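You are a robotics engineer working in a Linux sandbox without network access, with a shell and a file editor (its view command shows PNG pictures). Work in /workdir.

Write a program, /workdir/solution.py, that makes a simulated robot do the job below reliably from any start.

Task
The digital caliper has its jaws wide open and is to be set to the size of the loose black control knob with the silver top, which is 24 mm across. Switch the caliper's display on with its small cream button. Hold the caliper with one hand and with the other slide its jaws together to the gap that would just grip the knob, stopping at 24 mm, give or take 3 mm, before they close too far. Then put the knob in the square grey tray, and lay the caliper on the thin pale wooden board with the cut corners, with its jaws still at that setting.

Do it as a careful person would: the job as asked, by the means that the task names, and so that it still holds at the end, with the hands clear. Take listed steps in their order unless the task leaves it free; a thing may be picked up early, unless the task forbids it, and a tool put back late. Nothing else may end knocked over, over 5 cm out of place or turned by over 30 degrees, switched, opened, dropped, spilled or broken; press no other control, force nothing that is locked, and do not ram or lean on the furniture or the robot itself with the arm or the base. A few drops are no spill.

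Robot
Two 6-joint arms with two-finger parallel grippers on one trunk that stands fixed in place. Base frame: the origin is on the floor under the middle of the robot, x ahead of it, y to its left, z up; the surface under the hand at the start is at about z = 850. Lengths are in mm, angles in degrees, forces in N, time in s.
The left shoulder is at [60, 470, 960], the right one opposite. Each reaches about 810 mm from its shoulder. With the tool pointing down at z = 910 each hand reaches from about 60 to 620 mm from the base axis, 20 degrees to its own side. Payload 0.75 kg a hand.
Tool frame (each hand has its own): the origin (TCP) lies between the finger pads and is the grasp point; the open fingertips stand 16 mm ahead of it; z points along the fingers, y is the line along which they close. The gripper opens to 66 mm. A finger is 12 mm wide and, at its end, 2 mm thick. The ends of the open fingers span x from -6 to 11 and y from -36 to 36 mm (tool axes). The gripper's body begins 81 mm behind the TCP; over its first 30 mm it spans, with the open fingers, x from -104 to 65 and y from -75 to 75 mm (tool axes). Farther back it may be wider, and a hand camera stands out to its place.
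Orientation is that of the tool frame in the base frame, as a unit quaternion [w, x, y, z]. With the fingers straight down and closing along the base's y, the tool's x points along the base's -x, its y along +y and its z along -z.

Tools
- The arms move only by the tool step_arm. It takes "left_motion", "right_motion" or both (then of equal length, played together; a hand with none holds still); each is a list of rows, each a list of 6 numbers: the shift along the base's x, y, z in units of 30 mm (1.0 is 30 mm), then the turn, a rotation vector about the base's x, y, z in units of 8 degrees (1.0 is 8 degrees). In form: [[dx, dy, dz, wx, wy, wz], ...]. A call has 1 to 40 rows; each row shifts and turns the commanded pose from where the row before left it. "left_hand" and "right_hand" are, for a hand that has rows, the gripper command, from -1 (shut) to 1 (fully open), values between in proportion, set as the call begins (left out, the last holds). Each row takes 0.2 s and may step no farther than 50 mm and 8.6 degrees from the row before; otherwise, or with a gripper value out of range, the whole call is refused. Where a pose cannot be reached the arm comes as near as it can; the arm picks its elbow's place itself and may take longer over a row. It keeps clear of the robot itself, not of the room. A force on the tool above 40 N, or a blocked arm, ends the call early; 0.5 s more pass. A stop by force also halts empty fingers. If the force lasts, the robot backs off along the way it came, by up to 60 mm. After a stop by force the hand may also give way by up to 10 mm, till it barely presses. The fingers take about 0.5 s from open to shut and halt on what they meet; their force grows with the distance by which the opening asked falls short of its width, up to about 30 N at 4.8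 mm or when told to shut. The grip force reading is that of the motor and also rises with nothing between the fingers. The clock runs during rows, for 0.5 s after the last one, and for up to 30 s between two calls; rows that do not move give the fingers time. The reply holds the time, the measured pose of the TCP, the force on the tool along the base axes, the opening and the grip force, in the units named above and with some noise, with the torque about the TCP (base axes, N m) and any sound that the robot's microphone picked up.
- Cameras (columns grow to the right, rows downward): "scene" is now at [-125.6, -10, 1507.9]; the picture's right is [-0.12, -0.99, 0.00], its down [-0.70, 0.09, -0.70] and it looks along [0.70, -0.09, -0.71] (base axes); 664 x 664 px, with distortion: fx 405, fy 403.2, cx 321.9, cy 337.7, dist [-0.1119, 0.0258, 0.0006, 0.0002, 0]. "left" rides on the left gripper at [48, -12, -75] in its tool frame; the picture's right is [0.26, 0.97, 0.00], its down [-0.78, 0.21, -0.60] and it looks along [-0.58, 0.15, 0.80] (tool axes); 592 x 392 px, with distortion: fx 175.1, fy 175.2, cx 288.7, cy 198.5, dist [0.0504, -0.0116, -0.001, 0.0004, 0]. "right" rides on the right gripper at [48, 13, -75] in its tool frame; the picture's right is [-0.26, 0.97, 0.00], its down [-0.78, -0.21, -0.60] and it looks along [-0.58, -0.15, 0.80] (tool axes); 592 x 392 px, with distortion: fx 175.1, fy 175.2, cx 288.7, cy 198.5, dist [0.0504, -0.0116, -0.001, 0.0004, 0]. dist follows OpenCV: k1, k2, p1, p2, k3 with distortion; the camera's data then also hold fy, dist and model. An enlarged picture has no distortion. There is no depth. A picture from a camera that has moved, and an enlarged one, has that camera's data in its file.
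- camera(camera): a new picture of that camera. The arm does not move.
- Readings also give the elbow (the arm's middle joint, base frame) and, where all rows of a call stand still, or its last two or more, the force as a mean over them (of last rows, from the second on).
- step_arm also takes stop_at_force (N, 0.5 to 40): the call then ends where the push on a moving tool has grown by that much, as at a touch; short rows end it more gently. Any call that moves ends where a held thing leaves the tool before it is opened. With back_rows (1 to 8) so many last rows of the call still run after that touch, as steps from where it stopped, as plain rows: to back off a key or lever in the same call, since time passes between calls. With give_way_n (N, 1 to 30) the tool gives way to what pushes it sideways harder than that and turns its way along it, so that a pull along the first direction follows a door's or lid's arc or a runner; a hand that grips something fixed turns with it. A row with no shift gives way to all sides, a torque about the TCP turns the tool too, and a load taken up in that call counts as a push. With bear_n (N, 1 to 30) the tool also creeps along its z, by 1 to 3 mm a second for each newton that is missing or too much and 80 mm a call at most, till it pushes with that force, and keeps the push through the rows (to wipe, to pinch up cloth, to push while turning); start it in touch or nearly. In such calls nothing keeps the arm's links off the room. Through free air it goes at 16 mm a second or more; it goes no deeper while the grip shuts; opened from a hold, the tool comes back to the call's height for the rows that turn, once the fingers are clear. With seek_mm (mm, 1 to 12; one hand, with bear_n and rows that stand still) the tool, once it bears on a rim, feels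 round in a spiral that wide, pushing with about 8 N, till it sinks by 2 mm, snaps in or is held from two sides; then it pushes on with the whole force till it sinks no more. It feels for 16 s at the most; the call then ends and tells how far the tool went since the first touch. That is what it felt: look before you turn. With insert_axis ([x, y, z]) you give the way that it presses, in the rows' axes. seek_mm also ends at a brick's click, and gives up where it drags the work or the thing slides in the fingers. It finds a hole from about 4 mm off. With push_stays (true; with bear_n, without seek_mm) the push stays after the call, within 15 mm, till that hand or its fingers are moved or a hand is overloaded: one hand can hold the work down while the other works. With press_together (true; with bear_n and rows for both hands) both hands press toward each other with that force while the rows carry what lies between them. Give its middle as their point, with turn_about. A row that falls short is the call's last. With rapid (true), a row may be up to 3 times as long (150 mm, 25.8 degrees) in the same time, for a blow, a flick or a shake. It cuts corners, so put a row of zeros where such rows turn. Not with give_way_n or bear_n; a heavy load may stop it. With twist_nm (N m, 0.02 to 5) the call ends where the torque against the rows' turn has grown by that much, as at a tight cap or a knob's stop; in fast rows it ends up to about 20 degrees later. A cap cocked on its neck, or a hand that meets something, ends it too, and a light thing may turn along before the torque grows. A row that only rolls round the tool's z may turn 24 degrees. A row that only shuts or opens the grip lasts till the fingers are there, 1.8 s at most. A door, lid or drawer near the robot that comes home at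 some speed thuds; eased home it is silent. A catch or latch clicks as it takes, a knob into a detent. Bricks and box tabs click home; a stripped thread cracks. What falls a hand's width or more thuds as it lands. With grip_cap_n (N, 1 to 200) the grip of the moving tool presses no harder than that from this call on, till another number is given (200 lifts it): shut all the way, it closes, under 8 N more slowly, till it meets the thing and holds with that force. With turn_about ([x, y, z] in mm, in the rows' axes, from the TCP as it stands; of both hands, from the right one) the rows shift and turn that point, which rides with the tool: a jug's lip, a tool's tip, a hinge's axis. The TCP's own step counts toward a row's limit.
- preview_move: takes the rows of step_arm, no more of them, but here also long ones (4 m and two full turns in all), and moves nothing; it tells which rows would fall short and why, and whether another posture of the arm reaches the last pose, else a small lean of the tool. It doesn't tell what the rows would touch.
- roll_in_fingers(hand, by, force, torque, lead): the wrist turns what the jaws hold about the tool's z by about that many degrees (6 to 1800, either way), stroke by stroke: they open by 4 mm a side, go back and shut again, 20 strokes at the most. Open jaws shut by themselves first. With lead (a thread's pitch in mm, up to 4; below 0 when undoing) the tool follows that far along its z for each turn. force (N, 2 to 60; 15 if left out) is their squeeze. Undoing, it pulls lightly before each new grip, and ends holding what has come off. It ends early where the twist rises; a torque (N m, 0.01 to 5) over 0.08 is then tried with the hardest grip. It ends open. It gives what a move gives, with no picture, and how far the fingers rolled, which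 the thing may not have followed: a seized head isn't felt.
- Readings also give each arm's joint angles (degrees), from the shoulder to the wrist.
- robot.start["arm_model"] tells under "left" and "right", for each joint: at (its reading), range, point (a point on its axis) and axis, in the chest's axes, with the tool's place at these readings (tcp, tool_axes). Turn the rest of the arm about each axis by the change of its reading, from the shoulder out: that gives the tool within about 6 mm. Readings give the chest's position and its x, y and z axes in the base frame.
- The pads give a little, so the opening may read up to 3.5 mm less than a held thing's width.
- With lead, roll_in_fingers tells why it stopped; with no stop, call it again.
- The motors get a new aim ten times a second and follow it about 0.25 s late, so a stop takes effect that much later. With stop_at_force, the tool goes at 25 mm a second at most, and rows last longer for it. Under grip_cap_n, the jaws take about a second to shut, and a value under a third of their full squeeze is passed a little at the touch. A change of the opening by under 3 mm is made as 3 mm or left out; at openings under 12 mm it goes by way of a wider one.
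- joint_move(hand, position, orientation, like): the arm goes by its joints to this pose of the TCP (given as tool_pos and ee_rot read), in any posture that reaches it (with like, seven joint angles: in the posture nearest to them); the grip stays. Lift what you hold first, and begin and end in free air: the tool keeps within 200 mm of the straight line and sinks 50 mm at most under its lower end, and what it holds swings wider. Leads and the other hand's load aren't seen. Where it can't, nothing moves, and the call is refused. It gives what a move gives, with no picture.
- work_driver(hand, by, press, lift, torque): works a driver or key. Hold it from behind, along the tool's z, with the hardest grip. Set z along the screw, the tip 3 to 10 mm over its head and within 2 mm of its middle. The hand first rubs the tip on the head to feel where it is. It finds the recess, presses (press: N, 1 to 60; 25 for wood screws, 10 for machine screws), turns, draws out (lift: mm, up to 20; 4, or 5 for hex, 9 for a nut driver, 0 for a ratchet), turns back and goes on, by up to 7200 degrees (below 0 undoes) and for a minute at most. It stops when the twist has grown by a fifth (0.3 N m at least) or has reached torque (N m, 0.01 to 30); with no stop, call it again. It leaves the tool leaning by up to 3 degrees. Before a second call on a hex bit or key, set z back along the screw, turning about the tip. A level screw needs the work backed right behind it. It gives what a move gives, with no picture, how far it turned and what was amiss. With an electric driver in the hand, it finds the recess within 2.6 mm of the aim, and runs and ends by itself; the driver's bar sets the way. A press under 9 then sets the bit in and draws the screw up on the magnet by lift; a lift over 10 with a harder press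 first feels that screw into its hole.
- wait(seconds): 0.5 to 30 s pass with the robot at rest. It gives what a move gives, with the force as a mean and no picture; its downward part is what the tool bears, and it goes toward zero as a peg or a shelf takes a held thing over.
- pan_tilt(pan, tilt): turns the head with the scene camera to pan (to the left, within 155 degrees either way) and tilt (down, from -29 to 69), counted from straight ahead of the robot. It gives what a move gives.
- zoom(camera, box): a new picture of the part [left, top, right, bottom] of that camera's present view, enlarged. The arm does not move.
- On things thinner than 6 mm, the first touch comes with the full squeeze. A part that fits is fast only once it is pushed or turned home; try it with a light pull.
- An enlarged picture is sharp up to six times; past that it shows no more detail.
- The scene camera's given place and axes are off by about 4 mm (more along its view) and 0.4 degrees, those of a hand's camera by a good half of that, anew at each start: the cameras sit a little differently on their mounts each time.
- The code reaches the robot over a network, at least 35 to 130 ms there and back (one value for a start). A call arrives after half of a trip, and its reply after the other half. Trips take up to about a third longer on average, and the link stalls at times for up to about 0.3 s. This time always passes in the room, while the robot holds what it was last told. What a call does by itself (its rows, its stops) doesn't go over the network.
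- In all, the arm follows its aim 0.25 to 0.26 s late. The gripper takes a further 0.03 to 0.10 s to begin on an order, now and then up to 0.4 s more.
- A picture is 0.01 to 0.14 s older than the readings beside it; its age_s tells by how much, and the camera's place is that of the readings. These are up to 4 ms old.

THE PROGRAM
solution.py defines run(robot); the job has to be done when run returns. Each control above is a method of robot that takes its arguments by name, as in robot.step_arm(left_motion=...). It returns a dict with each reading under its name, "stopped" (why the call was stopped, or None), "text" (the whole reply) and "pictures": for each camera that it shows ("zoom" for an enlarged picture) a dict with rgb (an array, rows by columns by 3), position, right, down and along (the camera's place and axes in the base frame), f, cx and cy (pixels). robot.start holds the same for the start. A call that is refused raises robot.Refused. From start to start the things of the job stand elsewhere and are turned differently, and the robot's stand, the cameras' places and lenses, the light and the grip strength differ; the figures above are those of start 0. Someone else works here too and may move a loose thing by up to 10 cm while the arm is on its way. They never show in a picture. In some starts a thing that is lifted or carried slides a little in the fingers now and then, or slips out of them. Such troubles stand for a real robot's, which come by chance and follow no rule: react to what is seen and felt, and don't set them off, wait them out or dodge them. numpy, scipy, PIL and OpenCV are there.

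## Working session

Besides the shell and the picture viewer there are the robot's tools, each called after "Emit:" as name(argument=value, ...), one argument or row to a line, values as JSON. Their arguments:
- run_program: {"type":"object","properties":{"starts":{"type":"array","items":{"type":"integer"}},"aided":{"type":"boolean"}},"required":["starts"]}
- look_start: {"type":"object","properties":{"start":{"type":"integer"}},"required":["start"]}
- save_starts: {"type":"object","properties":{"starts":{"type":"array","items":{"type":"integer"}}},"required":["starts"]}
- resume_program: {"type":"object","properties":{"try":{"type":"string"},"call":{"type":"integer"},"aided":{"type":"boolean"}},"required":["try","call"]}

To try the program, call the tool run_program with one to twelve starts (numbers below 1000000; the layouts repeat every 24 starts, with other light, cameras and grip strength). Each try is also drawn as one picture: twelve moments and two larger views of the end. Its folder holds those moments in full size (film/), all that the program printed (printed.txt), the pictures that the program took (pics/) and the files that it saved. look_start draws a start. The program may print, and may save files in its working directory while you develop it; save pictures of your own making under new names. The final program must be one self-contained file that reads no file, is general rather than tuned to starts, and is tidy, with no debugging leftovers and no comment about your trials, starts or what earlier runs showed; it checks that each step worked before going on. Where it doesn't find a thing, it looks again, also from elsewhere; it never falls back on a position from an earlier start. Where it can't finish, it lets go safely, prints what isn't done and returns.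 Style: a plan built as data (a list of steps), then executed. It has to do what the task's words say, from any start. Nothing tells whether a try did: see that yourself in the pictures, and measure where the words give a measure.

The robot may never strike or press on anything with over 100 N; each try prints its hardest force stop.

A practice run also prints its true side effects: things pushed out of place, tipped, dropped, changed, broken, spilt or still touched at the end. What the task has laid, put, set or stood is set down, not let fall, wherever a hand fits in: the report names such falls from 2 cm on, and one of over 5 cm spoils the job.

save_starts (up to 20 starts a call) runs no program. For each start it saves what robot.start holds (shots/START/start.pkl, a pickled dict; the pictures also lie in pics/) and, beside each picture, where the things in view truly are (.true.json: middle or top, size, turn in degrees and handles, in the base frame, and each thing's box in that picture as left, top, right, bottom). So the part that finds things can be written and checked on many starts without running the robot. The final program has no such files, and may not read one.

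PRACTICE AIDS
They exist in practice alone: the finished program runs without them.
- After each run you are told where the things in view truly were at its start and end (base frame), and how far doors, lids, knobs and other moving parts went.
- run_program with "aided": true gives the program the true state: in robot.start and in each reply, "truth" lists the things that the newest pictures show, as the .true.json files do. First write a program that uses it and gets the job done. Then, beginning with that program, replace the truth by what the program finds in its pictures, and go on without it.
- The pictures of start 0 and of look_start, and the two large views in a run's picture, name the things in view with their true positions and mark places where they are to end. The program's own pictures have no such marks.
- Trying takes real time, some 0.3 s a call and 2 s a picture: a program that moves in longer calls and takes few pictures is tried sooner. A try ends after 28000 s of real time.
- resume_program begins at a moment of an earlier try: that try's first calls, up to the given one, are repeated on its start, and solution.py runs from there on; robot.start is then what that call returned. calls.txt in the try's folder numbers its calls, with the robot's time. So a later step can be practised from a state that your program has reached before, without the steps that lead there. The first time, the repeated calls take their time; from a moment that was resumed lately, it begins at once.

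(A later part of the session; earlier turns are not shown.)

```bash
cd /workdir && sed -n 880,1305p solution.py
```

```text
            raise Retry("the caliper's outline is unclear")
        return fit

    @property
    def caliper(self):
        return replace(self.caliper_fit, pose=levelled(self.caliper_fit.pose))

    @cached_property
    def knob_sighting(self):
        return self.find(KNOB, caliper_solids(self.caliper_fit))

    @property
    def knob(self):
        return self.knob_sighting.pose

    @cached_property
    def tray(self):
        return self.find(TRAY).pose

    @cached_property
    def board(self):
        return self.find(BOARD, caliper_solids(self.caliper_fit)).pose

    def display_is_on(self):
        return display_contrast(self.slider_sighting.view, self.caliper_fit) > 0.25

    def jaws_are_set(self):
        return -1.9 < self.caliper.gap - TARGET_GAP < 2.6

    def knob_is_upright(self):
        return self.knob_sighting.pattern is not TOPPLED_KNOB

    def knob_is_in_tray(self):
        return depth_inside(TRAY_RIM, self.tray, self.knob[:3, 3]) > 8

    def caliper_is_on_board(self):
        points = carried(self.caliper.pose, [CALIPER_MIDDLE, CALIPER_BALANCE])
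        return (min(depth_inside(BOARD_OUTLINE, self.board, point) for point in points) > 15
                and np.linalg.norm(points[0, :2] - self.board[:2, 3]) < 32)


# ---------------------------------------------------------------- taking and carrying

HIGH, HOVER = 90.0, 45.0
CARRY_HEIGHT = 38.0
SLIDER_WIDTH, BEAM_WIDTH, KNOB_WIDTH = 28.0, 15.0, 21.0
OPENING_MARGIN = 22.0
KNOB_OPENING = KNOB_WIDTH + OPENING_MARGIN


def sight(view, model, guess, pivot, reach):
    """The best fit of a model in a hand's picture. The hand may truly point elsewhere than it
    reads, so fits are begun from guesses swung about the camera, some reach pixels apart."""
    fits = []
    for steps in product(range(-3, 4), repeat=2):
        if np.hypot(*steps) < 3.7:
            swing = make_pose(view.eye, reach / 4 * (steps @ view.axes[:2])) @ make_pose(-view.eye)
            fits.append(fit_edges(view, model, replace(guess, pose=swing @ guess.pose), pivot,
                                  (reach / 2, reach / 5, 0.5), reach * 0.63 ** np.arange(5)))
    fits = sorted(fits, key=lambda fit: -fit.matched)[:6]
    if model.is_round:
        for fit in fits:
            fit.pose[:3, :3] = guess.pose[:3, :3]
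    for _ in range(2):
        fits = [track(view, model, fit, pivot) for fit in fits]
    best = max(fits, key=lambda fit: fit.matched)
    if not model.shows_in(best):
        raise Retry(f"the {model.name} is not where it was")
    return best


def track(view, model, guess, pivot):
    """The fit of a model from a close guess."""
    return fit_edges(view, model, guess, pivot, (6, 0.1 if model.is_round else 3, 0.5),
                     (10, 7, 5, 3, 2))


def close_in(hand, model, thing, grip, opening):
    """Bring a hand to just over its grip on a thing. Gives the thing as that hand sees it."""
    pivot, known = grip[:3, 3] + (thing.gap, 0, 0), thing.place(grip)
    hand.move(raised(known, HIGH))
    hand.move(raised(known, HOVER), step=12)
    thing = sight(hand.look(), model, thing, pivot, reach=16 if model.is_round else 32)
    if np.linalg.norm(twist(known, thing.place(grip))[:2]) > 45:
        raise Retry(f"the {model.name} has been moved")
    thing.pose = hand.calibrate(thing.place(grip), known) @ thing.pose
    hand.open_to(opening)
    for height in (19, 15, 12):
        hand.move(raised(thing.place(grip), height), step=8)
        thing = sight(hand.look(), model, thing, pivot, reach=10)
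        if np.linalg.norm(twist(hand.pose, thing.place(grip))[:2]) < 3.5:
            return thing
    raise Retry(f"the {hand.side} hand doesn't come to rest over its grip")


def can_take(hand, pose, *further):
    """Whether a hand can go down to a pose, on through further ones, and back to its rest."""
    return hand.can_reach(raised(pose, HIGH), pose, *further, hand.rest)


def toward_shoulder(hand, pose):
    """The heading, in a thing's frame, at which a hand's camera faces its own shoulder."""
    return bearing(hand.arm.shoulder - pose[:3, 3]) - yaw_of(pose)


def nearest_first(hands, pose):
    return sorted(hands, key=lambda hand: np.linalg.norm(hand.arm.shoulder - pose[:3, 3]))


def room(points, obstacles):
    """The least distance from points to the outlines of things, each with its pose."""
    return min(-depth_inside(outline, pose, point)
               for outline, pose in obstacles for point in points)


def plan_carry(thing, grips, goals):
    """The first goal to which a hand can carry a thing, with the first grip that allows it."""
    grips = [(hand, grip) for hand, grip in grips if can_take(hand, thing.place(grip))]
    for goal in goals:
        for hand, grip in grips:
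            pick, put = thing.place(grip), replace(thing, pose=goal).place(grip)
            if can_take(hand, pick, raised(pick, CARRY_HEIGHT), raised(put, CARRY_HEIGHT), put):
                return hand, grip, goal
    return None


def carry_over(hand, thing, grip, width, goal):
    """Pick a thing up and bring it over a goal. Gives the hand's pose for setting it down."""
    hand.come_down(thing.place(grip))
    hand.grip(width)
    put = goal @ np.linalg.inv(levelled(thing.pose)) @ hand.pose
    put[2, 3] = (goal @ grip)[2, 3]
    hand.move(raised(hand.pose, CARRY_HEIGHT), step=10)
    hand.travel(raised(put, BENCH_Z + CARRY_HEIGHT - goal[2, 3]))
    return put


def set_down(hand, put, doubt=10):
    hand.touch_down(put, doubt)
    hand.let_go()


def carry_caliper(survey, goals):
    """Carry the caliper by its slider to the first of the goals in reach, if there is one."""
    grips = [(hand, hand_pose((37, 0), 3.0, heading, lean))
             for lean, hand, heading in product((30, 20, 10, 35), survey.hands, (180, 0))]
    plan = plan_carry(survey.caliper, grips, goals)
    if plan:
        hand, grip, goal = plan
        caliper = close_in(hand, CALIPER_MODEL, survey.caliper, grip, SLIDER_WIDTH + OPENING_MARGIN)
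        set_down(hand, carry_over(hand, caliper, grip, SLIDER_WIDTH, goal))
    return bool(plan)


def free_places(outline, middle, yaws, obstacles):
    """Poses for a thing on the bare bench in front of the robot, clear of obstacles."""
    border = np.vstack([np.linspace(*ends, 8) for ends in pairwise([*outline, outline[0]])])
    poses = [flat_pose((x, y), yaw) @ make_pose(-middle)
             for yaw, x, y in product(yaws, (340, 310, 380, 420, 280), (10, -25, 45, 80, 160, 220))]
    return [pose for pose in poses if room(carried(pose, at_height(border, 0)), obstacles) > 25]


def lay_caliper_ready(survey):
    """Move the caliper to where both hands can work on it."""
    obstacles = [(TRAY_RIM, survey.tray), (BOARD_OUTLINE, survey.board), (KNOB_FOOT, survey.knob)]
    goals = (pose for pose in free_places(CALIPER_OUTLINE, CALIPER_MIDDLE, (-90, 90), obstacles)
             if plan_sliding(survey.hands, replace(survey.caliper, pose=pose)))
    if not carry_caliper(survey, goals):
        raise Retry("no hand can bring the caliper within reach")


# ---------------------------------------------------------------- the steps

def switch_display_on(survey):
    """Press the cream button with the shut fingertips."""
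    caliper = survey.caliper
    for lean, hand in product((25, 35, 10), nearest_first(survey.hands, caliper.pose)):
        press = hand_pose(CREAM_BUTTON[:2], CREAM_BUTTON[2], toward_shoulder(hand, caliper.pose),
                          lean, aligned=(7.5, 0, 16))
        if can_take(hand, caliper.place(press)):
            caliper = close_in(hand, CALIPER_MODEL, caliper, press, opening=0)
            hand.touch_down(caliper.place(press), doubt=4, push=5)
            hand.move(raised(hand.pose, 35), step=8)
            return
    lay_caliper_ready(survey)


def plan_sliding(hands, caliper):
    """Which hand can hold the tail and which can work the slider, with their grips.
    The two lean away from each other to make room for their cameras' mounts."""
    hold = hand_pose((203 - caliper.gap, 0), 0, 0, 35)
    slide = hand_pose((34, 0), 3.5, 180, 35)
    end = replace(caliper, gap=TARGET_GAP).place(slide)
    for holder, mover in (hands, hands[::-1]):
        if can_take(holder, caliper.place(hold)) and can_take(mover, caliper.place(slide), end):
            return holder, hold, mover, slide
    return None


def slide_to_size(hand, caliper):
    """Move the gripped slider by one long stroke and then short ones, gauging after each."""
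    along = levelled(caliper.pose)[:3, 0]
    for _ in range(16):
        excess, start = caliper.gap - TARGET_GAP, hand.pose
        if -1.1 < excess < 1.2:
            return
        if excess > 10:
            hand.move(make_pose((6 - excess) * along) @ start, step=3)
        else:
            hand.nudge(np.clip(-0.8 * excess, -2.5, 2.5) * along)
        caliper = replace(caliper, pose=hand.pose @ np.linalg.inv(start) @ caliper.pose)
        caliper = caliper.with_gap(caliper.gap + twist(start, hand.pose)[:3] @ along)
        view = hand.look()
        caliper = track(view, CALIPER_MODEL, caliper, (caliper.gap + 30, 0, 5))
        if caliper.support < 0.5:
            raise Retry("the slider doesn't follow the hand")
        caliper = gauge(view, caliper, caliper.gap + np.linspace(-5, 5, 51))


def set_jaws(survey):
    """Hold the beam by its tail with one hand, and work the slider with the other."""
    plan = plan_sliding(survey.hands, survey.caliper)
    if plan is None:
        lay_caliper_ready(survey)
        return
    holder, hold, mover, slide = plan
    caliper = close_in(holder, CALIPER_MODEL, survey.caliper, hold, BEAM_WIDTH + OPENING_MARGIN)
    holder.touch_down(caliper.place(hold), doubt=4)
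    holder.ease_off()
    holder.grip(BEAM_WIDTH)
    caliper = close_in(mover, CALIPER_MODEL, survey.caliper, slide, SLIDER_WIDTH + OPENING_MARGIN)
    mover.come_down(caliper.place(slide))
    mover.grip(SLIDER_WIDTH)
    slide_to_size(mover, caliper)
    mover.let_go()
    mover.stand_back()
    holder.let_go()


def finger_corners(pose, opening):
    """The outer corners of the open fingers, up to a little over the height of the tray."""
    return carried(pose, [(x, side * (opening / 2 + 2 + 0.4 * up), 16 - up)
                          for up, side in product((0, 15, 30), (1, -1))
                          for x in (-1 - 0.2 * up, 8.7 + 0.2 * up)])


def finger_room(survey, grip):
    """How far the open fingers stay from the tray's walls and from the caliper at a knob grip."""
    corners = finger_corners(survey.knob @ grip, KNOB_OPENING)
    depths = [depth_inside(TRAY_RIM, survey.tray, corner) for corner in corners]
    return (min(depths) - TRAY_WALL if survey.knob_is_in_tray() else -max(depths),
            room(corners, [(CALIPER_OUTLINE, survey.caliper.pose)]))


def knob_grips(survey):
    """Grips on the knob that cannot catch the tray, first those that leave the fingers room."""
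    rated = []
    for hand, turn, lean in product(nearest_first(survey.hands, survey.tray),
                                    sorted(range(-90, 91, 15), key=abs), (30, 20, 8)):
        grip = hand_pose((0, 0), 4.5, toward_shoulder(hand, survey.knob) + turn, lean)
        from_tray, from_caliper = finger_room(survey, grip)
        if from_tray > -TRAY_WALL:
            rated.append((min(from_tray, from_caliper, 10), hand, grip))
    return [(hand, grip) for _, hand, grip in sorted(rated, key=lambda entry: -entry[0])]


def close_in_on_knob(survey, hand, grip):
    """As close_in. A toppled knob has no known edges, so the hand seeks its pattern instead,
    and feels for the surface beside it to learn how far along the line of sight it lies."""
    if survey.knob_is_upright():
        return close_in(hand, KNOB_MODEL, Fit(survey.knob), grip, KNOB_OPENING)
    hand.move(raised(survey.knob @ grip, HIGH))
    hand.move(raised(survey.knob @ grip, HOVER), step=12)
    view = hand.look()
    rating, xy, _ = search(view, TOPPLED_KNOB, survey.knob[:2, 3], 24, 0.75)[0]
    if rating < TOPPLED_KNOB.enough / 2:
        raise Retry("the knob is not where it was")
    hand.open_to(KNOB_OPENING)
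    hand.touch_down(flat_pose(xy, yaw_of(survey.knob)) @ grip, doubt=16)
    surface = carried(hand.pose, FINGER_EDGES)[:, 2].min() - BENCH_Z
    to_eye = view.eye - (*xy, BENCH_Z + TOPPLED_KNOB.height)
    knob = Fit(flat_pose(xy + surface * to_eye[:2] / to_eye[2], yaw_of(survey.knob), surface))
    hand.move(raised(knob.place(grip), 12), step=6)
    return knob


def carry_knob_over(survey, hand, grip, goal):
    knob = close_in_on_knob(survey, hand, grip)
    survey.trails[KNOB.name].append(goal)
    return carry_over(hand, knob, grip, KNOB_WIDTH, goal)


def bring_knob_nearer(survey):
    """Move the knob to the bare bench in front of the robot, where the hands have room for it."""
    obstacles = [(TRAY_RIM, survey.tray), (BOARD_OUTLINE, survey.board),
                 (CALIPER_OUTLINE, survey.caliper.pose)]
    goals = free_places(disc(0, 0, 45), np.zeros(3), [0], obstacles)
    plan = plan_carry(Fit(survey.knob), knob_grips(survey), goals)
    if plan is None:
        raise Retry("no hand can bring the knob within reach")
    hand, grip, goal = plan
    set_down(hand, carry_knob_over(survey, hand, grip, goal))


def stand_knob_up(survey):
    """Tip a toppled knob by leaning the hand over with it: from its top it comes on to its flank,
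    and from there on to its foot. Gripped by its two ends it would only roll, so it is turned."""
    for hand in nearest_first(survey.hands, survey.knob):
        heading = toward_shoulder(hand, survey.knob)
        take, tipped, turned = (hand_pose((0, 0), 3.0, heading + turn, lean)
                                for turn, lean in ((90, -28), (90, 40), (0, 10)))
        if (not survey.knob_is_in_tray()
                and min(*finger_room(survey, take), *finger_room(survey, tipped)) > 20
                and can_take(hand, *(survey.knob @ grip for grip in (take, tipped, turned)))):
            knob = close_in_on_knob(survey, hand, take)
            hand.come_down(knob.place(take))
            hand.grip(KNOB_WIDTH)
            put = knob.place(tipped if hand.reading("width") > KNOB_TOP + 3 else turned)
            hand.move(raised(hand.pose, 26), step=8)
            hand.travel(raised(put, 26))
            set_down(hand, put, doubt=14)
            return
    bring_knob_nearer(survey)


def shift_into_tray(view, goal):
    """The least shift from a goal to a place where the tray hides the wood all around."""
    around = at_height(np.vstack([disc(0, 0, radius, 48) for radius in (25, 35, 45)]),
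                       TRAY_TOP - TRAY_FLOOR)
    for shift in sorted(product(range(-18, 19, 3), range(-18, 19, 3), [0]), key=np.linalg.norm):
        if view.sample("wood", view.project([carried(goal, around) + shift])).sum() < 1:
            return shift
    raise Retry("the tray is not where it was")


def put_knob_in_tray(survey):
    goals = [flat_pose(survey.tray[:2, 3], turn, TRAY_FLOOR) for turn in (0, 30, -30, 60, -60)]
    plan = plan_carry(Fit(survey.knob), knob_grips(survey), goals)
    if plan is None:
        bring_knob_nearer(survey)
        return
    hand, grip, goal = plan
    put = carry_knob_over(survey, hand, grip, goal)
    set_down(hand, make_pose(shift_into_tray(hand.look(), goal)) @ put)


def poses_on_board(survey):
    """Poses for the caliper on the board, the best first: lengthwise, in the middle, with little
    turning, clear of the arms' bases, and not sticking out toward the things behind the board."""
    far_edge = carried(survey.board, at_height(BOARD_OUTLINE, 0))[:, 0].max()
    bases = [(disc(0, 0, 110), make_pose(hand.arm.shoulder)) for hand in survey.hands]
    rated = []
    for turn, shift in product(range(0, 360, 15), (0, 12, 22)):
        pose = (survey.board @ make_pose((0, 0, BOARD_TOP), (0, 0, turn))
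                @ make_pose((shift, -3, 0) - CALIPER_MIDDLE))
        outline = carried(pose, at_height(CALIPER_OUTLINE, 0))
        flaws = (wrapped(2 * turn) / 45, (shift - 12) / 12,
                 wrapped(yaw_of(pose) - yaw_of(survey.caliper.pose)) / 60,
                 max(outline[:, 0].max() - far_edge - 6, 0) / 4, min(room(outline, bases), 0) / 5)
        rated.append((np.linalg.norm(flaws), pose))
    return [pose for _, pose in sorted(rated, key=lambda entry: entry[0])[:20]]


def lay_caliper_on_board(survey):
    if not carry_caliper(survey, poses_on_board(survey)):
        lay_caliper_ready(survey)


# ---------------------------------------------------------------- the plan

MOST_ROUNDS = 26


@dataclass(frozen=True)
class Step:
    task: str
    act: Callable
    is_done: Callable
    most_tries: int = MOST_ROUNDS


PLAN = [
    Step("switch the caliper's display on", switch_display_on, Survey.display_is_on),
    Step("slide the jaws to the knob's size", set_jaws, Survey.jaws_are_set),
    Step("stand the knob up if it has toppled", stand_knob_up, Survey.knob_is_upright, 8),
    Step("put the knob in the tray", put_knob_in_tray, Survey.knob_is_in_tray),
    Step("lay the caliper on the board", lay_caliper_on_board, Survey.caliper_is_on_board),
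]


def clear_hands(hands):
    """Set down what the hands hold, and take them out of the way."""
    for hand in hands:
        if hand.gripped_at is not None:
            hand.put_back()
    for hand in hands:
        hand.stand_back()


def run(robot):
    """In each round, look at the bench anew and do the first step that doesn't hold yet.
    The last rounds begin nothing new, so that the hands end empty and clear."""
    readings = dict(robot.start)
    hands = [Hand(robot, readings, side) for side in ("left", "right")]
    robot.pan_tilt(pan=0, tilt=48)
    not_done, tries, trails = PLAN, Counter(), {}
    for rounds_left in reversed(range(MOST_ROUNDS)):
        try:
            clear_hands(hands)
            survey = Survey(robot, hands, trails)
            to_do = dropwhile(lambda step: tries[step] >= step.most_tries or step.is_done(survey),
                              PLAN)
            step = next(to_do, None)
            if step is None or rounds_left < 2:
                not_done = [step for step in PLAN if not step.is_done(survey)]
                break
            not_done = [step, *to_do]
            print(f"Next: {step.task}.")
            tries[step] += 1
            step.act(survey)
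        except (Retry, robot.Refused) as trouble:
            print(f"Beginning again: {trouble}.")
    if not_done:
        print(f"Not done: {'; '.join(step.task for step in not_done)}.")
    else:
        print("The job is done.")
```

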